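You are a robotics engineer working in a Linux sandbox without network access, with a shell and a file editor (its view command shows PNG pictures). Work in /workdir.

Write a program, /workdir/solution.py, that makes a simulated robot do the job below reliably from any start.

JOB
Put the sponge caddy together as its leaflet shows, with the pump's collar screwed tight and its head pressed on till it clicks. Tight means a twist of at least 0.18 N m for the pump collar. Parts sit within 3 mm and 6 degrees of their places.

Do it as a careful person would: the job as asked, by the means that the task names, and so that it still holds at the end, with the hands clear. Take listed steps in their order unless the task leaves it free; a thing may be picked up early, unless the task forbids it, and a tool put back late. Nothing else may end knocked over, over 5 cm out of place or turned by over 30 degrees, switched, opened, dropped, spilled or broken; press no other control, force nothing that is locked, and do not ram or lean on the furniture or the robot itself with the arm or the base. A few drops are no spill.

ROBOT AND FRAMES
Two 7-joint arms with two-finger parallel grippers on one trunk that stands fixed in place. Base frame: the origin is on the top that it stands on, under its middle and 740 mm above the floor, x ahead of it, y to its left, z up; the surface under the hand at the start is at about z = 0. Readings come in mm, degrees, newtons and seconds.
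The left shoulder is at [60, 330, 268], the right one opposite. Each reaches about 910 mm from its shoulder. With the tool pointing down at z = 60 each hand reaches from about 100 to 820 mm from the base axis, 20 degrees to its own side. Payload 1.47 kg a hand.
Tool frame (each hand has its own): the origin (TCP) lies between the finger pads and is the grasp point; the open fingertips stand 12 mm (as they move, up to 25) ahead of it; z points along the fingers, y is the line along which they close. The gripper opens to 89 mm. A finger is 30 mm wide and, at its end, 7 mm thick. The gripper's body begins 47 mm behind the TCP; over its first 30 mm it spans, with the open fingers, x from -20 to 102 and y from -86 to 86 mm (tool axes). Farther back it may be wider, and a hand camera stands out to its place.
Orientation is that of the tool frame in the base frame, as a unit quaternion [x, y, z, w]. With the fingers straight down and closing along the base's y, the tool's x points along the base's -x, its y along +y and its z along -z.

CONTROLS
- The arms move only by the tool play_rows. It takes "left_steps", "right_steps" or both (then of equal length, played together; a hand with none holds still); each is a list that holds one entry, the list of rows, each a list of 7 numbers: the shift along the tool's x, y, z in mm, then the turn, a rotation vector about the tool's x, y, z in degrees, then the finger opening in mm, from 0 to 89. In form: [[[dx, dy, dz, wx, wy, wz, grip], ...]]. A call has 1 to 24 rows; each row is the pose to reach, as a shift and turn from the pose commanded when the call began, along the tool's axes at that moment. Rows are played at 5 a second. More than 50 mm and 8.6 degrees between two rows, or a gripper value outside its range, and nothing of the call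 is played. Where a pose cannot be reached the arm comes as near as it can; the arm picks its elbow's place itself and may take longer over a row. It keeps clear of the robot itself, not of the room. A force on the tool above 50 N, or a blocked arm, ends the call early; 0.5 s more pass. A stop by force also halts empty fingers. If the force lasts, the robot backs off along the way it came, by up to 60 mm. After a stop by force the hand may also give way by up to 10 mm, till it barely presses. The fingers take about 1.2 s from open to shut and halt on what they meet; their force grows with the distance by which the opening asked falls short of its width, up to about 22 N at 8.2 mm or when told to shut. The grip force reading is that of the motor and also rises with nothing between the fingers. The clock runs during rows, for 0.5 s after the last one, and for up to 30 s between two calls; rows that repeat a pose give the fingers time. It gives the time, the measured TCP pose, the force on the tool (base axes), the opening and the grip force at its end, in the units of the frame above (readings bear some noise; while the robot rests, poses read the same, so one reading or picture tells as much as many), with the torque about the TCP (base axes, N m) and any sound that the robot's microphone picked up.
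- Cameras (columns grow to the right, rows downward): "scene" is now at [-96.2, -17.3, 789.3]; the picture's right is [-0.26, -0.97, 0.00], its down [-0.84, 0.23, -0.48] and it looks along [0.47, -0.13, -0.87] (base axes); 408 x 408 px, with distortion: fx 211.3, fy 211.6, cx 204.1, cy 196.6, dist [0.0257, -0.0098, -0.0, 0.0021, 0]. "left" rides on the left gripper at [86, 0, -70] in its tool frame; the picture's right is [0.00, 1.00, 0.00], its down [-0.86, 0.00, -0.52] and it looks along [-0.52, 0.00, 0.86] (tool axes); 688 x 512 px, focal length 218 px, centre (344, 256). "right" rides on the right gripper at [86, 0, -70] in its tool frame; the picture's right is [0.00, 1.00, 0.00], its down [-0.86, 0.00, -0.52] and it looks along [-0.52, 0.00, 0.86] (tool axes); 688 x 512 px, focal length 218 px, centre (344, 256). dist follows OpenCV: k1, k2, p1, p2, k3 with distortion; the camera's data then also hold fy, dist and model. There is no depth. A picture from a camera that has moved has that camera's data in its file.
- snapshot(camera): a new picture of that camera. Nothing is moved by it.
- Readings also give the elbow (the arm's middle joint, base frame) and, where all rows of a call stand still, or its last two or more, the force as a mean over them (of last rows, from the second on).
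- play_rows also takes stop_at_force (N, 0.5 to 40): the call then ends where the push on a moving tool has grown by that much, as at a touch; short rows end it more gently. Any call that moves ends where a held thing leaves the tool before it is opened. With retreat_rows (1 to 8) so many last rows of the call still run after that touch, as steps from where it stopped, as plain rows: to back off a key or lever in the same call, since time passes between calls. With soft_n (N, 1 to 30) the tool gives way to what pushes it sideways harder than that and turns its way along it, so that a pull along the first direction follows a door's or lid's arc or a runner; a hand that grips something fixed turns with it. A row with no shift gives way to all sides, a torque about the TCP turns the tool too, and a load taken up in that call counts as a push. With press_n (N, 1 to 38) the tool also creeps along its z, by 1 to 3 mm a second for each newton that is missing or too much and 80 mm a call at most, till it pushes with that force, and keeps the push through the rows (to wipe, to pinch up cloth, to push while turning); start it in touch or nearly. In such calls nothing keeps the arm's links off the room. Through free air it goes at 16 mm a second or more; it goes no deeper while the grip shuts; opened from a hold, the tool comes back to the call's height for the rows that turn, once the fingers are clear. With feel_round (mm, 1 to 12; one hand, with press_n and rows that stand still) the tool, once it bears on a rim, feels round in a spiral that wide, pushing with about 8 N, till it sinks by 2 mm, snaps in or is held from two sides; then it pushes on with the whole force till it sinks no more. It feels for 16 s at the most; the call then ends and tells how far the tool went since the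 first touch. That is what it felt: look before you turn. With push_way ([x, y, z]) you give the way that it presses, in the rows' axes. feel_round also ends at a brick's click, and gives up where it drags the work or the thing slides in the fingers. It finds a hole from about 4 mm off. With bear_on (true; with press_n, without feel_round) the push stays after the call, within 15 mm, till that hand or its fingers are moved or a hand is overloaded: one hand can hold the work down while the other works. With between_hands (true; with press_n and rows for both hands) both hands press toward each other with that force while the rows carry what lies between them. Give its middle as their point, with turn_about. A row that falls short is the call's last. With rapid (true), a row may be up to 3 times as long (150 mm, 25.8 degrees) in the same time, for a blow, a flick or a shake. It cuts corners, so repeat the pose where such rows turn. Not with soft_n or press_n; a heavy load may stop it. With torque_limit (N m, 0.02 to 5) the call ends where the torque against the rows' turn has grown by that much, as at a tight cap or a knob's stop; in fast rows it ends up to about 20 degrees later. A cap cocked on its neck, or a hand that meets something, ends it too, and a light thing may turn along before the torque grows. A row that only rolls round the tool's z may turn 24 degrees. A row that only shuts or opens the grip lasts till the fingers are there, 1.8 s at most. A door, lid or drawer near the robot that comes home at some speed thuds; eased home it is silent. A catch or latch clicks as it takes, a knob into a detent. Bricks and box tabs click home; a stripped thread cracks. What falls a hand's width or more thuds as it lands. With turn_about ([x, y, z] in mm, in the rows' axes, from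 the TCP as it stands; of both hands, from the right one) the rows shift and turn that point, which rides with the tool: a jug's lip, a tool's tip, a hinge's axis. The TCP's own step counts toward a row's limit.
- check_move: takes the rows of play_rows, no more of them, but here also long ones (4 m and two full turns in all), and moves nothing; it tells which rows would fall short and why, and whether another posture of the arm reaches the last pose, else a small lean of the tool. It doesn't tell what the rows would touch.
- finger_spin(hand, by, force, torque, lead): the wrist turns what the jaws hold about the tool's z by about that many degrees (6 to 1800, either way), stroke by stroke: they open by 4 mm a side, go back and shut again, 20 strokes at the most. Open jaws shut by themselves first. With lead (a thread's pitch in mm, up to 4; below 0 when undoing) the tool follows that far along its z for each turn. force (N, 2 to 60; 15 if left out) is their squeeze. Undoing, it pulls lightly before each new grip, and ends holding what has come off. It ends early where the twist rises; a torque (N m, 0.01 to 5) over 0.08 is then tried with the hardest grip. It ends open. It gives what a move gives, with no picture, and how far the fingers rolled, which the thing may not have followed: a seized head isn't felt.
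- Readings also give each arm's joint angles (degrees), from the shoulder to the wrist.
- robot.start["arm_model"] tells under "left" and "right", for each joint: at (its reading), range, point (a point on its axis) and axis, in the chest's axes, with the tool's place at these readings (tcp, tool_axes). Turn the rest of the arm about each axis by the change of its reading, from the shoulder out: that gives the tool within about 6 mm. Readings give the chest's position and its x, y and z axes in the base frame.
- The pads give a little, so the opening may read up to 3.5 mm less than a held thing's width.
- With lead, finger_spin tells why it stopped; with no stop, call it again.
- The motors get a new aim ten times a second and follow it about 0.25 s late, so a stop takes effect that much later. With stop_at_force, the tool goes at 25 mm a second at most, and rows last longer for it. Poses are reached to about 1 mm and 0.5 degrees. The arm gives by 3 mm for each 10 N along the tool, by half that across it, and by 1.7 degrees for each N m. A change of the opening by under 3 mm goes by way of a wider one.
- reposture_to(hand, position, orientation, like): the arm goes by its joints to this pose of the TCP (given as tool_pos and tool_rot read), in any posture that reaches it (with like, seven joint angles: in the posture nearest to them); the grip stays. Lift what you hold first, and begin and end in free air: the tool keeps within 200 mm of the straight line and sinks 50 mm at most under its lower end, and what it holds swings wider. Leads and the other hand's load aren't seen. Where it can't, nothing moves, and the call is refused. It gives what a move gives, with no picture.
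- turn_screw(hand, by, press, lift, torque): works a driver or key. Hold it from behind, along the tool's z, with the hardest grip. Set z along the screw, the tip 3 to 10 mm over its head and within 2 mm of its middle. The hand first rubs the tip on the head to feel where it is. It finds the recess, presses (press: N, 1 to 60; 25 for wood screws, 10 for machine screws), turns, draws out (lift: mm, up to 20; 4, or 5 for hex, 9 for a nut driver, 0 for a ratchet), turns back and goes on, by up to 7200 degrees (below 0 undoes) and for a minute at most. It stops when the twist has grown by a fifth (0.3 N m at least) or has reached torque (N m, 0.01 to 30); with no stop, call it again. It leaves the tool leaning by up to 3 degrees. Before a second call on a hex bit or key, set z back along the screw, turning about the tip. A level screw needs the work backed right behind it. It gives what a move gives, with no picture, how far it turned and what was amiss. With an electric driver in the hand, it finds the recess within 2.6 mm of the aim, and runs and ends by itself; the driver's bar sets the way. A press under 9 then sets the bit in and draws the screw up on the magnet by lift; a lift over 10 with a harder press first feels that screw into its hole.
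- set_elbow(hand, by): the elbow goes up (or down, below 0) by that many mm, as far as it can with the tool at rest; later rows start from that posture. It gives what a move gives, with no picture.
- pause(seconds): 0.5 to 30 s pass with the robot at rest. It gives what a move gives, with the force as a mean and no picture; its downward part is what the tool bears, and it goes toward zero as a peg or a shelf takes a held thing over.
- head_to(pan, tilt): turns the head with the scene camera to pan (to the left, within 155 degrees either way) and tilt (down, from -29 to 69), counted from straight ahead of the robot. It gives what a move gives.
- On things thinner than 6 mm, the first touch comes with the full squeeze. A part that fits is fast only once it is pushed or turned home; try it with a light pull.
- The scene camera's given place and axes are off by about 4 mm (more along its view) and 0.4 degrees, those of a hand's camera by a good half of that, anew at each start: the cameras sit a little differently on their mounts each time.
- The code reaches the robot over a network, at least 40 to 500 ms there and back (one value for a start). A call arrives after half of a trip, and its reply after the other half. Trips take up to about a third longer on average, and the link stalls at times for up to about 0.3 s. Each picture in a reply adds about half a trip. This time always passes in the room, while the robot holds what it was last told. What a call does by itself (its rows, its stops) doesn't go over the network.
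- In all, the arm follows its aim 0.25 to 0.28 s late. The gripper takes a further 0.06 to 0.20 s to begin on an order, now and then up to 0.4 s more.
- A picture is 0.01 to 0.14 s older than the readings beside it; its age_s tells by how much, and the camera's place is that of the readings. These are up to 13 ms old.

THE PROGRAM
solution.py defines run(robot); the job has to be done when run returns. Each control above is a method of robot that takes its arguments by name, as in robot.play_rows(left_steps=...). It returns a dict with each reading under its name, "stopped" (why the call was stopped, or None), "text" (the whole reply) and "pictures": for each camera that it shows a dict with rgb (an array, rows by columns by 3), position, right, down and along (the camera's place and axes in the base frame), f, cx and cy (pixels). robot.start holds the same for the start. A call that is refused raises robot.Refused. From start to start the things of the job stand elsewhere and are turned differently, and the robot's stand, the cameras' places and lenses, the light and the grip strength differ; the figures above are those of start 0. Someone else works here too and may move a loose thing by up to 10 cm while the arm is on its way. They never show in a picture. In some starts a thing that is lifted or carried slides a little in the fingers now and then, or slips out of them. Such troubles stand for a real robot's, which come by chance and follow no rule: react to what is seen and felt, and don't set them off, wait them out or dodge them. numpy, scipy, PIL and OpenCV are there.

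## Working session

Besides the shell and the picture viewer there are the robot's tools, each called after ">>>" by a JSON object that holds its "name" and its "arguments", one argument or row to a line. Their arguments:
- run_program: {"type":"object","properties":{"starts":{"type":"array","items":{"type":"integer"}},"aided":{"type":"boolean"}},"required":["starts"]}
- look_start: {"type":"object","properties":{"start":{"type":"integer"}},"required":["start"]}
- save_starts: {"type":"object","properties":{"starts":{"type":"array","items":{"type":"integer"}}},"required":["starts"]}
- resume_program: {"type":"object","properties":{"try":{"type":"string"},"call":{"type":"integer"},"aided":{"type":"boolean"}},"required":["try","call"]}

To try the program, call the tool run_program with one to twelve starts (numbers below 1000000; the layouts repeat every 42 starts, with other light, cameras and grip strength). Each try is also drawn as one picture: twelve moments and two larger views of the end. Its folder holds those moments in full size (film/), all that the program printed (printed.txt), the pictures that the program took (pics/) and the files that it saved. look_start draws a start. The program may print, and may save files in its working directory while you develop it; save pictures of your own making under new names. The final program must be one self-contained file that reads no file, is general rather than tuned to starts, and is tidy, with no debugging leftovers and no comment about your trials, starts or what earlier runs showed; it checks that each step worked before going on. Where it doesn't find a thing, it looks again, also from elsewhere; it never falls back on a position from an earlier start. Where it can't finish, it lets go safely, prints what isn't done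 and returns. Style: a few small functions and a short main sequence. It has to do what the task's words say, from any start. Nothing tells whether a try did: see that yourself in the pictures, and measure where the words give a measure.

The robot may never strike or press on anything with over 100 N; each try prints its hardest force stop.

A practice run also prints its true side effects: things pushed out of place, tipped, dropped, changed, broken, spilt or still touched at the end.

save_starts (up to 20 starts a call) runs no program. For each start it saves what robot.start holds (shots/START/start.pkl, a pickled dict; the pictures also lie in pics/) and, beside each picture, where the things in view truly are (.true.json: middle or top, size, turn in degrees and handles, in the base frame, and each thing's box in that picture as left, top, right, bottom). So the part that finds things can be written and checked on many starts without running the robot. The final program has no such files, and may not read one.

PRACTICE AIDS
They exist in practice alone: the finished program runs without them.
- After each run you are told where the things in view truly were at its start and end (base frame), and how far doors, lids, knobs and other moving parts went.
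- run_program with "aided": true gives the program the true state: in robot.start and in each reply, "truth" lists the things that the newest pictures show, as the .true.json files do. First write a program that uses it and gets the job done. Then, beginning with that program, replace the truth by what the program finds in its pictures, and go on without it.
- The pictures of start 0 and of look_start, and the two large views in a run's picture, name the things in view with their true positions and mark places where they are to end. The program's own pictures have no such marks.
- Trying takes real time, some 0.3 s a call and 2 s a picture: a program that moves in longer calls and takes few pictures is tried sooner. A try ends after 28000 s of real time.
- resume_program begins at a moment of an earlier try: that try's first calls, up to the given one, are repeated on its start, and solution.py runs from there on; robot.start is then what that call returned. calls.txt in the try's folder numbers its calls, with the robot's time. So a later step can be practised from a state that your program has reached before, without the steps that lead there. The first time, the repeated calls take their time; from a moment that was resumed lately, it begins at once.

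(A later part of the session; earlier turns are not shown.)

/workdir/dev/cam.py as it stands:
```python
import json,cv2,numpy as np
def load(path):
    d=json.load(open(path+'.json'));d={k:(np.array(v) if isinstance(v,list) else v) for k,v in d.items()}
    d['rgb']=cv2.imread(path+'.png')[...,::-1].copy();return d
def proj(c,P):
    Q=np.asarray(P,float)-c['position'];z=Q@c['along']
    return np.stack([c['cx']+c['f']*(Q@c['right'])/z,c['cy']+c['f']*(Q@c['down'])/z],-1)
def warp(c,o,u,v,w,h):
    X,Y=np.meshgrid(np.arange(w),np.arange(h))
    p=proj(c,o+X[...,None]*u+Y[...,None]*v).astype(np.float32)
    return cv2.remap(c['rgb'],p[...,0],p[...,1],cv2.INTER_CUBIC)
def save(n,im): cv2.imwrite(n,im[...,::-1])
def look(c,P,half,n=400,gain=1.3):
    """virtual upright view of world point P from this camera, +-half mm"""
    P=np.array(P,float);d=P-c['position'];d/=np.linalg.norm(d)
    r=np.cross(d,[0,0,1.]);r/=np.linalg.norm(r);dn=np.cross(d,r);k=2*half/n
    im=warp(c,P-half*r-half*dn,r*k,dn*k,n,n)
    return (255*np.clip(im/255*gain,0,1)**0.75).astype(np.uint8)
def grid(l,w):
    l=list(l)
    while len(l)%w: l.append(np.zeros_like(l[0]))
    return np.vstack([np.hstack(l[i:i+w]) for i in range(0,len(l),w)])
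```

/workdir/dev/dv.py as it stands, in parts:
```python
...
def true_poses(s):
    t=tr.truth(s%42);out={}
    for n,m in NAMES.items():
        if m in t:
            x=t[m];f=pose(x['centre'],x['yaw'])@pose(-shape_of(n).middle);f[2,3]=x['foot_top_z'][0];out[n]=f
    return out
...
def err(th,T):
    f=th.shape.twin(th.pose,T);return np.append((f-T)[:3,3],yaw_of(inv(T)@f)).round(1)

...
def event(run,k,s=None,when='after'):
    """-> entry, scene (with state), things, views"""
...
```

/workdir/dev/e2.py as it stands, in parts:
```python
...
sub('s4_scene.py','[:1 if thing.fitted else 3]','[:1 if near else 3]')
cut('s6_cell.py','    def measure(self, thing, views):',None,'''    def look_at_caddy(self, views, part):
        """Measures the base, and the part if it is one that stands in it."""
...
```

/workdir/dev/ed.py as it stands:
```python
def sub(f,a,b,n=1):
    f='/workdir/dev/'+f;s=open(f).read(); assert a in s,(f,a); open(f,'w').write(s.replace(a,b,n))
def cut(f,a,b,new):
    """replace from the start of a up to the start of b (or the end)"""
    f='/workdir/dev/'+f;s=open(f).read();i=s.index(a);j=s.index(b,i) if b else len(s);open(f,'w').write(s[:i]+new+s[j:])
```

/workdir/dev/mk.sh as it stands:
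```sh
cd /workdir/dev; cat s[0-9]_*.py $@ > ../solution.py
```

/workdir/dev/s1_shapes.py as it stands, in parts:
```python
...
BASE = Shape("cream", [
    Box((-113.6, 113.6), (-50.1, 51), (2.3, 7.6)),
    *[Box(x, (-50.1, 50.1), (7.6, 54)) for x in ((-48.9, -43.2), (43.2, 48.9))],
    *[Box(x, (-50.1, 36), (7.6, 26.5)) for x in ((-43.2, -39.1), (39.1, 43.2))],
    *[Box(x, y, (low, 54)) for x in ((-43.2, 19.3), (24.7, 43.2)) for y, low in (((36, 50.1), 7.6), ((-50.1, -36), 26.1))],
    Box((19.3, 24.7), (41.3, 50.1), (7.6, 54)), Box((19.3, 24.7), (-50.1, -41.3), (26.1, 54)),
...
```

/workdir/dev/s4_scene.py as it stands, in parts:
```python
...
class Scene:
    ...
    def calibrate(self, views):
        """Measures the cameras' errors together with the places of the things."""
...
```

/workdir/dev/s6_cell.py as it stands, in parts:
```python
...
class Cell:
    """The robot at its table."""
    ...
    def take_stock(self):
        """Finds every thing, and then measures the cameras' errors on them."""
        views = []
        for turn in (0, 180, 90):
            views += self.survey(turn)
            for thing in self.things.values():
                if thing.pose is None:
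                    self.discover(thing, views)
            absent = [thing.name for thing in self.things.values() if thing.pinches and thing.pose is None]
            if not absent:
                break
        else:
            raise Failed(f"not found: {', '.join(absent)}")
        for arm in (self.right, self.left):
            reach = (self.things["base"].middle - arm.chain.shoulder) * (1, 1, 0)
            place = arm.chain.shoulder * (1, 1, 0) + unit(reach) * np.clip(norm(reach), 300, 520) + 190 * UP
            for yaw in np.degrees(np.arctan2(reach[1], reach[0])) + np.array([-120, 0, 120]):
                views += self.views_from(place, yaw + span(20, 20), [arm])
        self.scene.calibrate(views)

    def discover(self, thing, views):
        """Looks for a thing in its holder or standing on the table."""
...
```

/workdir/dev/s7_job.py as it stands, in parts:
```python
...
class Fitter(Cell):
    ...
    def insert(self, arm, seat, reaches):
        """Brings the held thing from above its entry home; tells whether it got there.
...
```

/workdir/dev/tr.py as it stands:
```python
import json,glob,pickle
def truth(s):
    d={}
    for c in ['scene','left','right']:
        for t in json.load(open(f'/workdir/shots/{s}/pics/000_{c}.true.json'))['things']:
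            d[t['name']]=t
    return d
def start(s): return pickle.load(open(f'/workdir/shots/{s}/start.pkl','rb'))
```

```bash
cd /workdir; cat dev/s2_vision.py
```

```text
# ---------------------------------------------------------------- pictures

FLAT = np.array([1, 1, 0.01, 0.01, 0.01, 1])  # how a thing that stands on the table can move
RAISED = np.array([1, 1, 0.4, 0.6, 0.6, 1])  # and one that stands in or on another
PAINTS = {  # warmth, greenness and brightness against the table top, each as (middle, spread)
    "cream": ((0.0, 0.06), (0.01, 0.03), (-0.2, 0.7)), "white": ((-0.03, 0.06), (0.0, 0.03), (0.0, 0.45)),
    "mat": ((-0.35, 0.06), (-0.01, 0.025), (-0.5, 0.5)), "slate": ((-0.33, 0.08), (-0.02, 0.03), (-1.3, 0.4)),
    "black": ((-0.3, 0.14), (-0.02, 0.04), (-1.7, 0.45)), "steel": ((-0.1, 0.08), (-0.01, 0.03), (-0.5, 0.5)),
    "wood": ((0.32, 0.08), (0.03, 0.03), (-0.7, 0.6)), "bristle": ((0.25, 0.12), (0.11, 0.05), (-1.2, 0.5)),
    "amber": ((0.95, 0.25), (0.0, 0.09), (-1.1, 0.6)), "teal": ((-1.0, 0.3), (0.43, 0.14), (-1.2, 0.9)),
    "red": ((0.95, 0.3), (-0.45, 0.2), (-1.1, 0.6))}


def shades(rgb):
    red, green, blue = np.moveaxis(np.log(rgb + np.float32(6)), -1, 0)
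    return np.stack([red - blue, green - (red + blue) / 2, (red + green + blue) / 3], -1)


def blurred(image, sigma):
    return cv2.GaussianBlur(image, (0, 0), sigma) if sigma else image


def stated_pose(picture):
    return pose(picture["position"], rot=tidy(np.column_stack([picture["right"], picture["down"], picture["along"]])))


class Camera:
    """A hand camera: its stated place on the tool, the measured error of that place, and its colour cast."""

    def __init__(self, picture, tool):
        self.mount = inv(tool) @ stated_pose(picture)
        self.error = np.zeros(6)
        seen = shades(picture["rgb"][:420:4, ::4]).reshape(-1, 3)
        self.table_shade = np.median(seen[seen[:, 2] > np.percentile(seen[:, 2], 60)], 0)

    def takes_in(self, tools, points):
        """What share of the points is in the picture and clear of the hand, at each pose of the tool."""
        across, down, depth = np.moveaxis(apply(inv(tools @ self.mount), points), -1, 0)
        lowest = np.minimum(0.05 * depth + 0.6 * np.abs(across), 0.7 * depth)
        return np.mean((np.abs(across) < 1.45 * depth) & (down > -1.1 * depth) & (down < lowest), -1)


class View:
    """One picture of a hand camera."""

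    def __init__(self, picture, camera, opening):
        self.camera, self.stated, self.opening = camera, stated_pose(picture), opening
        self.focal, self.centre = float(picture["f"]), np.float32([picture["cx"], picture["cy"]]) - 0.5
        self.tool = self.stated @ inv(camera.mount)
        self.rgb = np.asarray(picture["rgb"], np.uint8)
        self.size = self.rgb.shape[1::-1]
        self.kept, self.new_colours, self.new_edges = {}, 1, 1

    @property
    def frame(self):
        return self.stated @ pose(self.camera.error[:3], rot=rotation(self.camera.error[3:]))

    @property
    def eye(self):
        return self.frame[:3, 3]

    def pixels(self, local):
        return local[..., :2] * (self.focal / np.maximum(local[..., 2:], 1)) + self.centre

    def project(self, points):
        return self.pixels(apply(inv(self.frame), points))

    def spots(self, local):
        """The flat index of the pixel that shows each point (camera frame); outside ones fall on the border."""
        pixels = (self.pixels(local) + 0.5).astype(np.int32)
        return pixels[..., 1].clip(0, self.size[1] - 1) * self.size[0] + pixels[..., 0].clip(0, self.size[0] - 1)

    def shows(self, points, cover):
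        local = apply(inv(self.frame), points)
        return (local[..., 2] > 10) & (local[..., 2] < cover.take(self.spots(local)))

    def read(self, image, pixels):
        flat = pixels.reshape(len(pixels), -1, 2).astype(np.float32)
        out = cv2.remap(image, flat, None, cv2.INTER_CUBIC, borderMode=cv2.BORDER_REPLICATE)
        return out.reshape(pixels.shape[:-1] + image.shape[2:])

    @cached_property
    def smooth(self):
        return blurred(self.rgb.astype(np.float32), 0.6)

    @cached_property
    def own_cover(self):
        """How far the camera can see in each pixel before it meets its own hand or the picture's border."""
        depth = np.pad(np.full(np.subtract(self.size, 6)[::-1], 9999, np.float32), 3)
        for box in sum(hand_boxes(self.opening), [])[::-1]:
            local = apply(inv(self.frame) @ self.tool, box.skin(10))
            outline = cv2.convexHull(self.pixels(local[local[:, 2] > 5]).astype(np.int32))
            depth = np.minimum(depth, cv2.fillConvexPoly(np.full_like(depth, 9999), outline, local[:, 2].mean()))
        return cv2.erode(depth, np.ones((3, 3)))

    def cover(self, things):
        """The same with these things in the way as well."""
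        depth = np.full(self.size[::-1], 9999, np.float32)
        for thing in things:
            local = apply((inv(self.frame) @ thing.pose).astype("f4"), thing.shape.skin.astype("f4"))
            local = local[local[:, 2] > 10]
            np.minimum.at(depth.reshape(-1), self.spots(local), local[:, 2] + np.float32(5))
        return np.minimum(cv2.erode(depth, np.ones((3, 3))), self.own_cover)

    def beside(self, things, lines):
        """The view without the colours and edges that these things, and the lines through these points, account for."""
        rest, cover, known = copy(self), self.cover(things), [lines[self.shows(lines, self.own_cover)]]
        rest.kept, rest.new_colours, rest.new_edges = {}, *np.ones((2, *cover.shape), np.float32)
        for thing in things:
            there = self.cover([thing]) <= np.minimum(cover, self.own_cover - 1)
            rest.new_colours[there] = 1 - self.likeness(thing.shape.paints)[there]
            rest.new_edges[there & (thing.shape in (LEAFLET, TRAY))] = 0
            known.append(apply(thing.pose, visible_edges(thing.shape, thing.pose, self, cover)[0]))
        for point in self.project(np.vstack(known)).round().astype(int):
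            cv2.circle(rest.new_edges, point, 3, 0, -1)
        return rest

    def likeness(self, paints):
        """How well each pixel's colour fits one of the paints, from 0 to 1."""
        if paints not in self.kept:
            shade = shades(self.smooth) - self.camera.table_shade
            shade[..., 0] += 0.16 * shade[..., 2]  # shadows are warmer
            misfit = np.min([np.square((shade - model[0]) / model[1]).sum(-1)
                             for model in (np.float32(PAINTS[paint]).T for paint in paints)], 0)
            self.kept[paints] = self.new_colours / (1 + np.square(misfit / 4))
        return self.kept[paints]

    def grain(self, blur):
        """The edge at each pixel as a complex number: its clearness, at twice its direction's angle."""
        if blur not in self.kept:
            image = np.log(self.smooth + 15)
            across, down = (cv2.Sobel(image, cv2.CV_32F, *order) / 8 for order in ((1, 0), (0, 1)))
            edge = np.square(down - 1j * across).sum(-1)
            edge *= self.new_edges / (np.abs(edge) + 0.004)
            self.kept[blur] = (1 + blur / 4) * (blurred(edge.real.copy(), blur) + 1j * blurred(edge.imag.copy(), blur))
        return self.kept[blur]


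def rate(shape, frames, looks, slack=0.0):
    """How well the looks, each a view with its cover, bear out the shape at each pose, from 0 to 1.

    Edges count if they are within about slack mm. Also gives how many views' worth of the shape were seen."""
    total, worth = np.zeros(len(frames)), np.zeros(len(frames))
    for view, cover in looks:
        placed = (inv(view.frame) @ frames).astype("f4")
        middles = apply(placed, shape.middle)[:, 0]
        margins = 0.3 * norm(shape.size) * view.focal / norm(middles)[:, None]
        inside = np.flatnonzero(np.all(np.abs(view.pixels(middles) - view.centre) < view.centre + margins, 1))
        for chosen in np.array_split(inside, len(inside) // 2000 + 1) if len(inside) else ():
            toward = -(middles[chosen, None] @ placed[chosen, :3, :3])[:, 0]
            directions, which = np.unique(np.argmax(toward @ DIRECTIONS.T, 1), return_inverse=True)
            local = apply(placed[chosen], np.array([shape.sketch(direction) for direction in directions])[which])
            blur = min(round(slack * view.focal / np.median(norm(middles[inside]))), 4)
            score, share = rate_sketches(view, cover, local, shape.paints, blur)
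            total[chosen] += share * score
            worth[chosen] += share
    return total / (worth + 0.1 * np.sqrt(len(looks))), worth


def rate_sketches(view, cover, local, paints, blur):
    spots = view.spots(local)
    seen = (local[..., 2] > 10) & (local[..., 2] < cover.take(spots))

    def mean(values, part):
        return np.sum(values * seen[:, part], 1) / (seen[:, part].sum(1) + 1)

    edges, inside, outside = slice(0, EDGES), slice(-2 * PATCHES, -PATCHES), slice(-PATCHES, None)
    along = (view.pixels(local[:, EDGES:2 * EDGES]) - view.pixels(local[:, edges])).view(np.complex64)[..., 0]
    agreement = (view.grain(blur).take(spots[:, edges]) * along.conj() / (along + 1e-6)).real
    likeness = view.likeness(paints).take(spots[:, inside.start:])
    colour = mean(likeness[:, :PATCHES], inside) - 0.5 * mean(likeness[:, PATCHES:], outside)
    return 0.65 * mean(agreement, edges) + 0.35 * colour, seen[:, edges].mean(1)


def improve(shape, frames, looks, spread, basis=None):
    """The best pose near any of these, and its rating. Spread: how far to try along and about the axes of basis."""
    for scale in (1, 0.7, 0.5, 0.3, 0.2, 0.1):
        steps = CHANCE.normal(size=(len(frames), max(30, 300 // len(frames)), 6)) * spread * scale
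        steps[:, 0] = 0
        tried = nudged(frames[:, None], steps, pose(apply(frames, shape.middle)) if basis is None else basis)
        scores = rate(shape, tried.reshape(-1, 4, 4), looks, 0.5 * scale * min(*spread[:2], 6))[0].reshape(len(frames), -1)
        best = np.argsort(-scores.max(1))[:max(1, len(frames) * 2 // 3)]
        frames = tried[best, scores[best].argmax(1)]
    scores = rate(shape, frames, looks)[0]
    return frames[scores.argmax()], scores.max()


def polish(shape, frame, looks):
    """The best pose on the table within a good part of the shape's size from this one, and its rating."""
    level = pose(apply(frame, shape.middle)[0], yaw_of(frame))
    reach = np.abs(inv(level) @ frame)[:3, :3] @ shape.size / 5
    for scale in (1, 0.5, 0.2):
        frame, score = improve(shape, frame[None], looks, scale * FLAT * (*reach, 0, 0, 8), level)
    return frame, score


def support(shape, frame, looks):
    """How well the looks bear out all the edges that they should show of the shape at this pose, from 0 to 1."""
    total, count = 0, 20
    for view, cover in looks:
        points, ways = visible_edges(shape, frame, view, cover)
        points, ahead = view.project(apply(frame, points)), view.project(apply(frame, points + ways))
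        along, (columns, rows) = (ahead - points) @ (1, 1j), (points + 0.5).astype(int).T
        total += np.sum(view.grain(0)[rows, columns] * along.conj() / (along + 1e-6)).real
        count += len(points)
    return total / count


def visible_edges(shape, frame, view, cover):
    points, ways = shape.edges(apply(inv(frame), view.eye)[0])
    seen = view.shows(apply(frame, points), cover)
    return points[seen], ways[seen]


def likely_spots(shape, height, looks, area, free):
    """The free points at this height over the area where the views show the shape's first paint among edges."""
    radius = np.clip(np.sort(shape.size)[1] / 2, 15, 35)
    points = lattice(*area, [height])
    total, worth = 0, 0.5
    for view, cover in looks:
        blur = radius * view.focal / max(view.eye[2] - height, 100)
        image = (0.3 + blurred(view.likeness(shape.paints[:1]), blur / 3)) * blurred(np.abs(view.grain(0)), blur)
        seen = view.shows(points, cover)
        total, worth = total + seen * np.sqrt(image.take(view.spots(apply(inv(view.frame), points)))), worth + seen
    merit = (free(points) * total / worth).reshape(len(area[0]), -1)
    peaks = np.flatnonzero(merit == ndimage.maximum_filter(merit, int(radius / 2.5)).clip(1e-6))
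    peaks = peaks[np.argsort(-merit.take(peaks))[:round(110 / np.sqrt(shape.size.max()))]]
    around = span(15 + 0.6 * radius, 3.2 + radius / 12)
    return (points[peaks, None] + lattice(around, around, [0])).reshape(-1, 3)


def guesses(shape, rest, looks, area, free):
    """The most promising poses in which the shape lies on the table like this, on ground that is free."""
    mark = apply(rest, shape.mark)[0]
    period = shape.period if abs(rest[2, 2]) > 0.99 else 360
    yaws = np.arange(0, period or 1, np.clip(1500 / shape.size.max(), 7.5, 20))
    spots = likely_spots(shape, mark[2], looks, area, free)
    frames = (pose(spots[:, None], yaws) @ shifted(rest, -mark)).reshape(-1, 4, 4)
    frames = frames[free(apply(frames, some(shape.filling, 30))).mean(1) > 0.9]
    frames = frames[np.argsort(-rate(shape, frames, looks, 2 + shape.size.max() / 60)[0])[:600]]
    return frames[np.sort(np.unique(np.round(frames[:, :2] / (0.4, 0.4, 0.4, 15)), axis=0, return_index=True)[1])[:24]]


def tumbles(shape, looks, area, near, sunk):
    """The most promising poses in which the shape lies any way up on or against the things that it is near.

    sunk tells how far a shape at a pose has to rise to lie on them."""
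    spots, frames = np.vstack([likely_spots(shape, height, looks, area, near) for height in (20, 60)]), []
    for _ in range(20 if len(spots) else 0):
        tried = pose(CHANCE.choice(spots, 5000), rot=Rotation.random(5000, CHANCE).as_matrix()) @ pose(-shape.mark)
        frames += list(shifted(tried, sunk(shape, tried)[:, None] * UP))
    frames = np.reshape(frames, (-1, 4, 4))
    return frames[np.argsort(-rate(shape, frames, looks, 4)[0])[:48]]


def edge_offsets(view, points, normals, reach):
    """How far along its normal (pixels) the best picture edge lies from each point, and how clear it is."""
    steps = span(reach + 1, 0.25)
    line = view.project(points)[:, None] + steps[:, None] * normals[:, None]
    aside = 0.8 * normals[:, None, ::-1] * (1, -1)
    colours = sum(view.read(view.smooth, line + k * aside) for k in (-1, 0, 1)) / 3
    slope = norm(colours[:, 4:] - colours[:, :-4])
    clear = np.tanh(slope / (0.12 * (colours.mean((1, 2))[:, None] + 25)))
    steps = steps[3:-3]
    peak = (slope[:, 1:-1] >= slope[:, :-2]) & (slope[:, 1:-1] > slope[:, 2:])
    merit = peak * clear[:, 1:-1] * np.exp(-0.5 * (steps / (0.7 * reach)) ** 2)
    best, rows = merit.argmax(1), np.arange(len(points))
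    before, at, after = (slope[rows, best + k] for k in range(3))
    fraction = np.clip(0.5 * (before - after) / np.minimum(before - 2 * at + after, -1e-6), -0.5, 0.5)
    return steps[best] + 0.25 * fraction, (merit[rows, best] > 0) * clear[rows, best + 1]


def pixel_slopes(view, points, normals, basis):
    """How many pixels each point moves along its normal per step along and about the axes of basis."""
    local = apply(inv(view.frame), points)
    slope = np.column_stack([normals, -np.sum(normals * local[:, :2], 1) / local[:, 2]]) * view.focal / local[:, 2:]
    slope = slope @ view.frame[:3, :3].T @ basis[:3, :3]
    return np.hstack([slope, np.radians(np.cross(apply(inv(basis), points), slope))])


MAT = np.array([355.0, 610.0])
MAT_OUTLINE = joined(Box(*np.outer(MAT, (-0.5, 0.5)), (0, 0.1)).creases(2))[0]


def find_mat(views):
    """The pose of the work mat's middle, its x axis pointing away from the robot; None if the views do not show it."""
    best = pose((400, 0, 0))
    for reach, step, turns in ((700, 8, span(88, 4)), (420, 2.5, span(3, 0.4))):
        floor, found = lattice(span(reach, step), span(reach, step), [0]), []
        for frame in best @ pose(yaw=turns):
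            points, evidence = apply(frame, floor), 0
            for view in views:
                mat, table = (view.likeness((paint,)).take(view.spots(apply(inv(view.frame), points)))
                              for paint in ("mat", "cream"))
                evidence = evidence + view.shows(points, view.own_cover) * (mat - 0.5 * table - 0.1)
            sums = cv2.blur(evidence.reshape(len(span(reach, step)), -1), tuple(np.int32(MAT[::-1] / step) | 1),
                            borderType=cv2.BORDER_CONSTANT)
            found.append((sums.max(), frame @ pose(floor[sums.argmax()])))
        score, best = max(found, key=lambda entry: entry[0])
    return best if score > 0.1 else None
```

```bash
cd /workdir/dev; cat > t53.py <<'EOF'
from dv import *
for run,s in ((38,113),(38,112),(38,115)):
  for early in (0,1):
    e,sc,th,vs=event(run,0,s,'before');out=[];t0=time.time()
    c=Cell.__new__(Cell);c.scene,c.things=sc,th
    import io,contextlib
    buf=io.StringIO()
    with contextlib.redirect_stdout(buf):
        for t in th.values():
            if t.pose is None: c.discover(t,vs)
            if early and t.name=='base':
                sc.calibrate(vs)
                for v in vs: v.__dict__.pop('own_cover',None)
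    TP=true_poses(s)
    L=buf.getvalue().split('\n')
    print(s,early,f'{time.time()-t0:.0f}s',' '.join(l.split(' [')[0][7:] for l in L if l.startswith('search')),[l for l in L if l.startswith('calib')][-1:])
    print('   ',{n:err(th[n],TP[n])[[0,1,3]].tolist() for n in ('base','grid','head','pan','collar') if n in TP and th[n].pose is not None})
EOF
python3 t53.py
```

```text
113 0 20s flask 0.55 pot 0.57 rail block 0.63 pump stand 0.55 base 0.46 divider 0.55 tray 0.57 brush 0.45 pan 0.57 grid 0.38 collar 0.48 head 0.43 []
    {'base': [5.5, -2.5, 0.1], 'grid': [-2.0, 1.2, 0.4], 'head': [3.1, -1.9, 7.5], 'pan': [4.3, 1.9, 3.7], 'collar': [3.0, -1.3, 0.0]}
113 1 22s flask 0.55 pot 0.58 rail block 0.63 pump stand 0.55 base 0.46 divider 0.57 tray 0.62 brush 0.65 pan 0.69 grid 0.54 collar 0.65 head 0.57 ['calibrated 0.58 [[0.0, 0.0, 0.0, 0.0, 0.0, 0.0], [-1.96, 0.11, -4.96, 0.03, -0.24, 0.11]]']
    {'base': [0.8, 0.1, -0.1], 'grid': [0.8, 1.0, -0.5], 'head': [-0.0, 0.3, -1.0], 'pan': [0.6, 0.2, 0.8], 'collar': [0.8, 0.1, 0.0]}
112 0 17s flask 0.66 pot 0.66 rail block 0.76 pump stand 0.66 base 0.66 divider 0.57 tray 0.66 brush 0.59 pan 0.66 grid 0.51 collar 0.54 head 0.48 []
    {'base': [0.4, 0.5, 0.3], 'grid': [-0.6, -0.4, 2.3], 'head': [0.8, -1.6, -2.9], 'pan': [-0.2, -0.3, 0.3], 'collar': [-0.0, 0.5, 0.0]}
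112 1 20s flask 0.65 pot 0.65 rail block 0.75 pump stand 0.66 base 0.66 divider 0.6 tray 0.67 brush 0.6 pan 0.66 grid 0.52 collar 0.59 head 0.48 ['calibrated 0.58 [[0.0, 0.0, 0.0, 0.0, 0.0, 0.0], [-1.07, -0.33, 2.19, 0.11, 0.02, 0.02]]']
    {'base': [0.5, 0.4, -0.2], 'grid': [1.2, 0.3, 3.0], 'head': [0.8, -0.5, -0.0], 'pan': [1.4, 0.1, 0.2], 'collar': [0.7, 0.4, -0.0]}
115 0 16s flask 0.68 pot 0.64 rail block 0.68 pump stand 0.58 base 0.63 divider 0.49 tray 0.61 brush 0.61 pan 0.57 grid 0.5 collar 0.57 head 0.5 []
    {'base': [-0.4, -0.2, 0.2], 'grid': [-0.2, 0.6, -1.9], 'head': [-0.9, -1.2, -0.5], 'collar': [1.2, -0.8, -0.0]}
115 1 19s flask 0.68 pot 0.63 rail block 0.68 pump stand 0.58 base 0.63 divider 0.54 tray 0.62 brush 0.64 pan 0.59 grid 0.53 collar 0.63 head 0.54 ['calibrated 0.61 [[0.0, 0.0, 0.0, 0.0, 0.0, 0.0], [0.43, -0.44, -2.68, 0.02, -0.29, -0.08]]']
    {'base': [-0.4, 0.2, 0.1], 'grid': [-0.0, -0.0, -0.5], 'head': [-1.3, -0.1, -1.8], 'collar': [0.1, 0.1, -0.0]}
```

```bash
cd /workdir/dev; cat > /tmp/e1.py <<'EOF'
import sys;sys.path.insert(0,'/workdir/dev')
from ed import *
sub('s6_cell.py','''        """Finds every thing, and then measures the cameras' errors on them."""''','''        """Finds every thing. The cameras' errors are measured on the first few, and in the end on all of them."""''')
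sub('s6_cell.py','''                    self.discover(thing, views)
''','''                    self.discover(thing, views)
                if thing.shape is BASE:
                    self.scene.calibrate(views)
''')
EOF
python3 /tmp/e1.py; timeout 300 python3 off.py 33 34 2>&1 | cut -c1-200; bash mk.sh rec.py
```

```text
33 ok  15s 374 maxcost 3.9 SITES4 MOVED grid>grid
34 ok  17s 373 maxcost 4.1 SITES2 pan>pan pan>collar
```

>>> {"name": "run_program", "arguments": {
  "starts": [117,118,119,120]
}}

```text
start 117: the program ran to its end; ended at 282 s after 124 calls; force stops 0; side effects: none; picture: runs/039_start117/film.png
truly, at the start (base frame, mm): caddy base middle [363.0, -219.0, 27.0], turned -84.0 degrees; drip pan middle [319.0, -453.0, 11.0], turned -83.0 degrees; drain grid middle [179.0, -329.0, 16.0], turned 136.0 degrees; sponge divider middle [468.0, -425.0, 30.0], turned -82.0 degrees; soap flask middle [513.0, 101.0, 56.0], turned -121.0 degrees; pump unit middle [443.0, -21.0, 76.0], turned -119.0 degrees; brush pot middle [222.0, 36.0, 24.0], turned 110.0 degrees; knob brush middle [348.0, 38.0, 40.0], turned -118.0 degrees; rail bow middle [485.0, -216.0, 75.0], turned -90.0 degrees; pump collar middle [212.0, -190.0, 10.0], turned 53.0 degrees; pump head middle [389.0, 137.0, 11.0], turned 13.0 degrees; turned pump stand middle [443.0, -21.0, 50.0], turned -119.0 degrees; long drilled block middle [486.0, -216.0, 17.0], turned -90.0 degrees; leaflet middle [629.0, -195.0, 133.0], turned -90.0 degrees; slotted block middle [468.0, -425.0, 11.0], turned -82.0 degrees; scrap tray middle [255.0, 200.0, 11.0], turned 0.0 degrees
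truly, at the end (base frame, mm): caddy base middle [339.0, -155.0, 27.0], turned -120.0 degrees; drip pan middle [317.0, -144.0, 19.0], turned -120.0 degrees; drain grid middle [135.0, -74.0, 16.0], turned -96.0 degrees; sponge divider middle [468.0, -425.0, 30.0], turned -82.0 degrees; soap flask middle [513.0, 101.0, 56.0], turned -121.0 degrees; pump unit middle [443.0, -21.0, 76.0], turned -119.0 degrees; brush pot middle [222.0, 36.0, 24.0], turned 110.0 degrees; knob brush middle [348.0, 38.0, 40.0], turned -118.0 degrees; rail bow middle [485.0, -216.0, 75.0], turned -90.0 degrees; pump collar middle [212.0, -190.0, 10.0], turned 53.0 degrees; pump head middle [389.0, 137.0, 11.0], turned 13.0 degrees
o place to set the grid down; trying again
the grid cannot be set there with this grip; trying again
Stopped: the grid cannot be set there with this grip. Not done: fit the grid, fit the divider, fit the flask, fit the pump, fit the collar, tighten the collar, fit the head, fit the pot, fit the brush, fit the rail.
Traceback (most recent call last):
  File "solution.py", line 2182, in run
    cell.persist(steps[name])
    ~~~~~~~~~~~~^^^^^^^^^^^^^
  File "solution.py", line 2231, in _ps
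    return _persist(self,action)
  File "solution.py", line 1993, in persist
    if action():
       ~~~~~~^^
  File "solution.py", line 1783, in advance
    self.put(holder, holder.load.seat)
    ~~~~~~~~^^^^^^^^^^^^^^^^^^^^^^^^^^
  File "solution.py", line 1930, in put
    raise Failed(f"the {thing.name} cannot be set there with this grip")
<run_path>.Failed: the grid cannot be set there with this grip
there is no place to set the grid down
the right hand did not get where it should: out of reach



............................................................................................................................................................................................................................................................................................................................................................................................................................................................................................................................................................................................................................................................................................................................................................................................................................................................................................................................................................................................................................................................................................................................................................................................................................................................................................................................................................................................................................................................................................................................................................

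start 118: the program ran to its end; ended at 645 s after 378 calls; force stops 0; side effects: none; picture: runs/039_start118/film.png
truly, at the start (base frame, mm): caddy base middle [409.0, -144.0, 27.0], turned -91.0 degrees; drip pan middle [182.0, -413.0, 11.0], turned 98.0 degrees; drain grid middle [222.0, -283.0, 16.0], turned 165.0 degrees; sponge divider middle [416.0, -437.0, 30.0], turned -82.0 degrees; soap flask middle [192.0, 63.0, 56.0], turned 59.0 degrees; pump unit middle [530.0, 45.0, 76.0], turned -100.0 degrees; brush pot middle [129.0, -90.0, 24.0], turned -67.0 degrees; knob brush middle [306.0, 1.0, 40.0], turned 30.0 degrees; rail bow middle [525.0, -194.0, 75.0], turned -88.0 degrees; pump collar middle [231.0, -130.0, 10.0], turned 161.0 degrees; pump head middle [273.0, -194.0, 11.0], turned 155.0 degrees; turned pump stand middle [530.0, 45.0, 50.0], turned -100.0 degrees; leaflet middle [677.0, -142.0, 133.0], turned -90.0 degrees; slotted block middle [416.0, -437.0, 11.0], turned -82.0 degrees; long drilled block middle [526.0, -194.0, 17.0], turned -88.0 degrees; scrap tray middle [305.0, 200.0, 11.0], turned 0.0 degrees
truly, at the end (base frame, mm): caddy base middle [409.0, -144.0, 27.0], turned -91.0 degrees; drip pan middle [386.0, -144.0, 19.0], turned -91.0 degrees; drain grid middle [407.0, -143.0, 42.0], turned 89.0 degrees; sponge divider middle [407.0, -167.0, 55.0], turned 89.0 degrees; soap flask middle [409.0, -64.0, 64.0], turned 33.0 degrees; pump unit middle [409.0, -64.0, 96.0], turned -95.0 degrees; brush pot middle [407.0, -226.0, 32.0], turned 107.0 degrees; knob brush middle [408.0, -225.0, 52.0], turned 23.0 degrees; rail bow middle [447.0, -144.0, 79.0], turned -91.0 degrees; pump collar middle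 [409.0, -64.0, 116.0], turned 88.0 degrees; pump head middle [409.0, -77.0, 160.0], turned -91.0 degrees
rth 0.50 [0.62] score 0.65 [-0.   0.2 -0. ] [-0. -0. -0.] 
[113]  track brush worth 0.53 [0.62] score 0.54 [-0.5  0.2 -0.3] [-0.2 -0.5 -0. ] 
===== fit the rail
checkpoint 12 call 358
plan rail  right grip 0.0 cost 0.9 (29, [13, 32, 0, 85, 6, 92, 100], 0) (30, [20, 21, 0, 102, 10, 86, 107], 0)
[114]  track rail worth 0.77 [0.65] score 0.56 [ 0.1 -0.3  0. ] [-0.1  0.  -0. ] 
gripped rail 13.7 [-0.7  0.2 -0.6]
[115]  track base worth 0.56 [0.55 0.43] score 0.68 [ 0.4 -0.2  0. ] [-0.  -0.  -0.1] 
[116]  track rail worth 0.66 [0.58 0.37] score 0.42 [ 0.2 -0.1 -0.2] [ 0.1  0.  -0. ] 
[117]  track base worth 0.55 [0.56 0.44] score 0.67 [ 0. -0.  0.] [-0. -0.  0.] 
[118]  track rail worth 0.64 [0.64] score 0.43 [-0.  -0.  -0.1] [ 0.  -0.1  0. ] 
insert rail [1.4 0.2 0.3] [0.9 0.  0.7] True 
[119]  track base worth 0.64 [0.59] score 0.65 [-0.2  0.1  0. ] [-0.  -0.  -0.1] 
[120]  track rail worth 0.77 [0.41 0.5  0.43] score 0.55 [ 0.3 -0.7  0.2] [-1.3  0.   0.1] 
The caddy is put together.



...............................................................................................................................................................................................................................................................................................................................................................................................................................................................................................................................................................................................................................................................................................................................................................................................................................................................................................................................................................................................................................................................................................................................................................................................................................................................................................................................................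.............................................................................................................................................................................................................

start 119: the program ran to its end; ended at 752 s after 404 calls; force stops 0; side effects: none; picture: runs/039_start119/film.png
truly, at the start (base frame, mm): caddy base middle [322.0, -100.0, 27.0], turned 75.0 degrees; drip pan middle [196.0, -369.0, 11.0], turned 97.0 degrees; drain grid middle [363.0, -354.0, 16.0], turned -73.0 degrees; sponge divider middle [464.0, -356.0, 30.0], turned -87.0 degrees; soap flask middle [141.0, 105.0, 56.0], turned 16.0 degrees; pump unit middle [475.0, 55.0, 76.0], turned -90.0 degrees; brush pot middle [106.0, -128.0, 24.0], turned 69.0 degrees; knob brush middle [376.0, 139.0, 40.0], turned -52.0 degrees; rail bow middle [466.0, -157.0, 75.0], turned -88.0 degrees; pump collar middle [174.0, -274.0, 10.0], turned -69.0 degrees; pump head middle [221.0, 146.0, 11.0], turned 47.0 degrees; long drilled block middle [467.0, -157.0, 17.0], turned -88.0 degrees; turned pump stand middle [475.0, 55.0, 50.0], turned -90.0 degrees; slotted block middle [464.0, -356.0, 11.0], turned -87.0 degrees; leaflet middle [631.0, -163.0, 133.0], turned -88.0 degrees
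truly, at the end (base frame, mm): caddy base middle [259.0, -44.0, 27.0], turned 40.0 degrees; drip pan middle [275.0, -63.0, 19.0], turned 40.0 degrees; drain grid middle [260.0, -44.0, 42.0], turned 39.0 degrees; sponge divider middle [277.0, -30.0, 55.0], turned 40.0 degrees; soap flask middle [198.0, -96.0, 64.0], turned 15.0 degrees; pump unit middle [198.0, -96.0, 96.0], turned -119.0 degrees; brush pot middle [322.0, 8.0, 32.0], turned -133.0 degrees; knob brush middle [323.0, 9.0, 52.0], turned -58.0 degrees; rail bow middle [232.0, -11.0, 79.0], turned 40.0 degrees; pump collar middle [198.0, -96.0, 116.0], turned -167.0 degrees; pump head middle [208.0, -87.0, 161.0], turned 40.0 degrees
track pot worth 0.53 [0.62] score 0.67 [ 0. -0. -0.] [-0. -0. -0.] 
[114]  track brush worth 0.50 [0.63] score 0.55 [-0.2 -0.3 -0.4] [-0.1 -0.2  0. ] 
===== fit the rail
checkpoint 12 call 376
plan rail  left grip 0.0 cost 1.3 (31, [57, 26, 0, 102, -40, 43, -3], 0) (30, [60, 14, 0, 111, 5, 84, 98], 0)
[115]  track rail worth 0.80 [0.56 0.48] score 0.59 [-0.4 -0.2  0. ] [-0.  -0.3  0.2] 
gripped rail 13.5 [ 0.7  0.3 -0.1]
[116]  track base worth 0.69 [0.7] score 0.54 [-0.6 -0.2 -0. ] [ 0.   0.  -0.1] 
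[117]  track rail worth 0.70 [0.61] score 0.45 [ 0.1 -0.1 -0.2] [ 0.2 -0.1 -0. ] 
[118]  track base worth 0.75 [0.73] score 0.61 [-0.2  0.1 -0. ] [-0.  0. -0.] 
[119]  track rail worth 0.70 [0.62] score 0.43 [ 0.1 -0.1 -0.1] [ 0.1  0.1 -0. ] 
insert rail [0.1 0.5 0.9] [-0.4 -0.6 -0.7] True 
[120]  track base worth 0.72 [0.71] score 0.61 [ 0.  -0.2 -0. ] [-0.  0. -0.] 
[121]  track rail worth 0.78 [0.24 0.45 0.33] score 0.61 [ 0.5  0.9 -0.1] [ 2.5 -0.2 -0.1] 
The caddy is put together.



............................................................................................................................................................................................................................................................................................................................................................................................................................................................................................................................................................................................................................................................................................................................................................................................................................................................................................................................................................................................................................................................................................................................................................................................................................................................................................................................................................................................................................................................................................................................................................

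start 120: the program ran to its end; ended at 747 s after 431 calls; force stops 0; side effects: none; picture: runs/039_start120/film.png
truly, at the start (base frame, mm): caddy base middle [355.0, -168.0, 27.0], turned -33.0 degrees; drip pan middle [308.0, -393.0, 11.0], turned 75.0 degrees; drain grid middle [510.0, -483.0, 16.0], turned -94.0 degrees; sponge divider middle [467.0, -394.0, 30.0], turned -90.0 degrees; soap flask middle [393.0, -16.0, 56.0], turned -90.0 degrees; pump unit middle [513.0, 35.0, 76.0], turned -100.0 degrees; brush pot middle [328.0, 76.0, 24.0], turned -42.0 degrees; knob brush middle [216.0, 7.0, 40.0], turned 111.0 degrees; rail bow middle [534.0, -226.0, 75.0], turned -89.0 degrees; pump collar middle [290.0, -20.0, 10.0], turned -33.0 degrees; pump head middle [187.0, -96.0, 11.0], turned -140.0 degrees; turned pump stand middle [513.0, 35.0, 50.0], turned -100.0 degrees; leaflet middle [679.0, -195.0, 133.0], turned -90.0 degrees; slotted block middle [467.0, -394.0, 11.0], turned -90.0 degrees; long drilled block middle [535.0, -226.0, 17.0], turned -89.0 degrees; scrap tray middle [305.0, 200.0, 11.0], turned 0.0 degrees
truly, at the end (base frame, mm): caddy base middle [355.0, -167.0, 27.0], turned -34.0 degrees; drip pan middle [343.0, -186.0, 19.0], turned -34.0 degrees; drain grid middle [355.0, -168.0, 42.0], turned -34.0 degrees; sponge divider middle [373.0, -180.0, 55.0], turned -34.0 degrees; soap flask middle [287.0, -123.0, 64.0], turned -89.0 degrees; pump unit middle [287.0, -123.0, 96.0], turned -95.0 degrees; brush pot middle [422.0, -213.0, 32.0], turned -45.0 degrees; knob brush middle [421.0, -212.0, 52.0], turned 126.0 degrees; rail bow middle [376.0, -136.0, 79.0], turned -34.0 degrees; pump collar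 middle [287.0, -123.0, 116.0], turned -1.0 degrees; pump head middle [298.0, -131.0, 160.0], turned -34.0 degrees
e 0.48 [-0.1  0.  -0. ] [ 0. -0. -0.] 
[116]  track brush worth 0.44 [0.41 0.37 0.25] score 0.57 [ 0.   0.6 -0.3] [-0.4  0.1 -0. ] 
===== fit the rail
checkpoint 12 call 409
plan rail  right grip 0.0 cost 1.1 (29, [10, 32, 0, 84, 4, 92, 98], 0) (30, [38, 10, 0, 116, -9, 82, 75], 0)
[117]  track rail worth 0.77 [0.58] score 0.53 [-0.2  0.3 -0. ] [-0.1  0.1 -0. ] 
gripped rail 13.9 [0.1 0.7 0.7]
[118]  track base worth 0.56 [0.52 0.45 0.4 ] score 0.67 [0.5 1.1 0. ] [-0.  -0.  -0.2] 
[119]  track rail worth 0.66 [0.56 0.34] score 0.44 [ 0.3 -0.3 -0.2] [ 0.2 -0.1  0. ] 
[120]  track base worth 0.53 [0.56 0.44] score 0.72 [0.  0.1 0. ] [ 0. -0.  0.] 
[121]  track rail worth 0.66 [0.51 0.28 0.27] score 0.35 [-0.   0.1  0.1] [0.1 0.  0. ] 
insert rail [ 0.5 -0.   0. ] [-0.7  0.   1.6] True 
[122]  track base worth 0.61 [0.59] score 0.73 [ 0.1 -0.1  0. ] [ 0.  -0.   0.1] 
[123]  track rail worth 0.77 [0.28 0.37 0.28] score 0.51 [-1.3  1.9 -1.7] [-1.3  0.6 -0.4] 
The caddy is put together.



......................................................................................................................................................................................................................................................................................................................................................................................................................................................................................................................................................................................................................................................................................................................................................................................................................................................................................................................................................................................................................................................................................................................................................................................................................................................................................................................................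......................................................................................................................................................................................................................
```

```bash
cd /workdir; grep -l 'hardest press' runs/039_*/trace.txt; sed -n '/===== fit the grid/,$p' runs/039_start117/printed.txt | cut -c1-200 | head -60; tail -22 runs/039_start117/trace.txt | cut -c1-330
```

```text
runs/039_start119/trace.txt
===== fit the grid
checkpoint 3 call 99
plan grid table right grip 2.6 cost 3.9 (30, [-21, -21, 0, 175, 14, 55, 12], 0) (30, [78, 10, 0, 141, -7, 59, -7], 0)
[25]  track grid worth 1.00 [0.62] score 0.62 [ 0.5  0.3 -0. ] [-0.  -0.   0.1] 
gripped grid 23.9 [-0.1  0.6  0.3]
[26]  track grid worth 0.81 [0.2  0.17 0.41] score 0.35 [-7.9  3.4 -4.6] [-1.9 22.2 -4.2] 
stopped before entry [-1.   0.9 15.3] [-0.4 -0.5 -0.7]
[27]  track grid worth 0.88 [0.23 0.54] score 0.51 [5.3 1.5 4.7] [-0.3  6.4 -0. ] 
stopped before entry [0.9 0.5 9.6] [-0.5 -0.1 -0.7]
[28]  track grid worth 0.89 [0.59] score 0.49 [-0.   0.   0.1] [-0.1 -0.1  0.1] 
stopped before entry [-0.1  1.1 10.3] [-0.3  0.4  1. ]
the grid does not go in; trying again
the grid cannot be set there with this grip; trying again
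there is no place to set the grid down; trying again
the grid cannot be set there with this grip; trying again
the grid cannot be set there with this grip; trying again
there is no place to set the grid down; trying again
the grid cannot be set there with this grip; trying again
Stopped: the grid cannot be set there with this grip. Not done: fit the grid, fit the divider, fit the flask, fit the pump, fit the collar, tighten the collar, fit the head, fit the pot, fit the brush
Traceback (most recent call last):
  File "solution.py", line 2182, in run
    cell.persist(steps[name])
    ~~~~~~~~~~~~^^^^^^^^^^^^^
  File "solution.py", line 2231, in _ps
    return _persist(self,action)
  File "solution.py", line 1993, in persist
    if action():
       ~~~~~~^^
  File "solution.py", line 1783, in advance
    self.put(holder, holder.load.seat)
    ~~~~~~~~^^^^^^^^^^^^^^^^^^^^^^^^^^
  File "solution.py", line 1930, in put
    raise Failed(f"the {thing.name} cannot be set there with this grip")
<run_path>.Failed: the grid cannot be set there with this grip
there is no place to set the grid down
the right hand did not get where it should: out of reach



........................................................................................................................................................................................................
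98 r play  7 [-0.1, 0.0, -69.9, 0.0, 0.0, -0.0, 26.0] -> [276.3, -118.5, 105.6] F [-0.3, -0.5, -0.2] T [0.03, 0.0, -0.02] w 26.1 q [40, -21, 5, 160, 2, 41, 73] 
100 r repo  1 [] -> [210.1, -360.1, 98.6] F [-0.1, 0.4, -0.5] T [0.0, 0.03, 0.0] w 26.1 q [-24, -28, -2, 166, 10, 70, 14] 
101 r play  3 [-0.2, -0.0, 0.3, -0.1, -0.3, 0.0, 26.0] -> [209.9, -360.0, 98.3] F [0.1, 0.2, 0.5] T [0.01, 0.01, 0.09] w 26.1 q [-23, -27, -2, 165, 9, 71, 14] 
102 r play  1 [-0.0, -0.0, 0.0, -0.0, 0.0, 0.0, 36.0] -> [209.8, -360.0, 98.3] F [-0.1, -1.3, 0.6] T [-0.01, -0.01, 0.0] w 36.2 q [-23, -27, -2, 165, 9, 71, 14] 
104 r play  3 [0.2, -0.8, 34.8, 0.0, 0.1, -0.1, 36.0] -> [196.5, -345.2, 67.4] F [-0.7, -0.1, 0.0] T [-0.04, 0.02, 0.0] w 36.2 q [-22, -25, -1, 170, 12, 63, 14] 
105 r play {'stop_at_force': 5} 9 [2.0, 0.2, 33.1, 0.3, 0.3, -0.1, 36.0] -> [186.1, -336.6, 39.5] F [0.3, 0.3, -0.9] T [0.02, -0.01, -0.02] w 36.2 q [-20, -21, -1, 174, 14, 56, 12] 
106 r play  1 [0.0, 0.0, -0.0, 0.0, 0.0, 0.0, 0.0] -> [186.2, -336.7, 39.6] F [-0.1, 0.6, 0.3] T [0.01, -0.03, -0.01] w 23.9 q [-20, -21, -1, 174, 14, 56, 12] 
107 r play  23 [-164.4, -3.3, -286.2, 0.0, 0.0, 0.0, 0.0] -> [186.9, -337.1, 367.7] F [0.0, -0.8, -0.5] T [0.02, 0.02, 0.02] w 24.9 q [-21, -45, -3, 131, 11, 122, 25] 
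108 r repo  1 [] -> [140.8, -58.0, 365.9] F [0.8, -0.5, 0.3] T [0.02, 0.0, 0.01] w 23.7 q [75, -12, 4, 106, -6, 115, -13] 
109 r play  13 [150.5, 0.6, 259.7, -0.1, 0.1, 0.0, 0.0] -> [143.4, -58.8, 65.2] F [0.7, -0.3, -0.1] T [-0.02, 0.0, 0.01] w 23.7 q [71, 5, 6, 140, -7, 64, -7] 
111 r play {'stop_at_force': 5} 10 [16.8, -5.5, 21.3, 1.6, -22.2, 4.1, 0.0] -> [136.9, -53.9, 45.7] F [-0.4, -0.5, -0.7] T [0.01, -0.01, 0.01] w 24.5 q [77, 28, 3, 120, -7, 85, -1] {'stopped': "stopped in row 8 (right hand): the force on the tool changed by as much as was asked; the commanded pose now lies on the row's line, as 
112 r play  6 [-10.0, 0.4, -7.7, 0.0, 0.0, 0.0, 0.0] -> [134.9, -53.2, 58.2] F [0.2, 0.5, -0.5] T [0.01, 0.01, 0.02] w 24.5 q [77, 26, 3, 120, -7, 86, -1] 
114 r play {'stop_at_force': 5} 9 [10.1, 1.1, 8.0, 0.6, -6.3, -0.1, 0.0] -> [137.3, -52.9, 46.9] F [-0.5, -0.1, -0.7] T [0.02, 0.0, 0.04] w 24.5 q [77, 33, 3, 114, -7, 91, -1] {'stopped': "stopped in row 9 (right hand): the force on the tool changed by as much as was asked; the commanded pose now lies on the row's line, as far a
115 r play  6 [-15.7, 0.4, -9.8, -0.0, 0.0, -0.0, 0.0] -> [137.2, -53.0, 66.1] F [-0.7, -0.8, -0.5] T [0.0, 0.03, 0.0] w 24.5 q [76, 30, 3, 114, -7, 94, -1] 
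117 r play {'stop_at_force': 5} 7 [17.0, -1.3, 11.2, -0.1, -0.4, -0.2, 0.0] -> [136.3, -52.3, 47.6] F [-0.3, 0.4, 1.0] T [0.16, -0.02, -0.01] w 24.5 q [76, 33, 3, 114, -7, 92, -1] {'stopped': "stopped in row 7 (right hand): the force on the tool changed by as much as was asked; the commanded pose now lies on the row's line, as f
118 r play  6 [-15.1, 0.4, -9.2, 0.0, -0.0, 0.0, 0.0] -> [136.2, -51.9, 66.6] F [-0.2, 0.0, -1.3] T [-0.03, -0.01, 0.01] w 24.5 q [76, 31, 4, 114, -7, 94, -1] 
119 r play {'stop_at_force': 3} 16 [56.1, -1.4, 34.1, -0.1, -0.1, -0.0, 0.0] -> [136.3, -52.1, 48.2] F [0.4, -0.3, 0.0] T [0.03, 0.02, -0.01] w 24.5 q [76, 33, 4, 114, -7, 92, -1] {'stopped': "stopped in row 6 (right hand): the force on the tool changed by as much as was asked; the commanded pose now lies on the row's line, as f
120 r play  1 [0.0, 0.0, 0.0, 0.0, 0.0, -0.0, 36.0] -> [136.3, -52.2, 48.1] F [0.5, 0.5, 0.7] T [0.02, -0.01, -0.04] w 36.2 q [76, 33, 4, 114, -7, 92, -1] 
121 r play  7 [0.0, 0.0, -69.9, 0.0, 0.0, -0.0, 36.0] -> [138.8, -2.6, 78.5] F [0.2, 0.2, -0.7] T [-0.04, 0.03, -0.01] w 36.2 q [76, 37, 4, 101, -7, 101, -1] {'right hand out of reach, approached as far as the arm can': 'row 5 (row 5: the arm would meet the other arm; short by 12.0 mm and 0.0 degrees)'}
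122 r repo  1 [] -> [331.8, -369.1, 538.1] F [0.7, 0.7, 0.1] T [-0.04, 0.02, -0.03] w 36.2 q [-19, -24, 6, 86, 3, 118, 8] 
123 r repo  1 [] -> [332.9, -429.4, 538.5] F [0.2, -0.3, 0.3] T [0.02, 0.03, 0.0] w 36.2 q [-20, -21, 0, 84, 0, 117, 0] 
124 r play  3 [-0.3, -0.1, 0.4, -0.2, -0.1, 0.1, 36.0] -> [331.8, -429.0, 537.8] F [0.0, -0.1, 0.2] T [-0.01, -0.01, 0.0] w 36.0 q [-20, -21, 0, 84, 0, 117, 0] 
```

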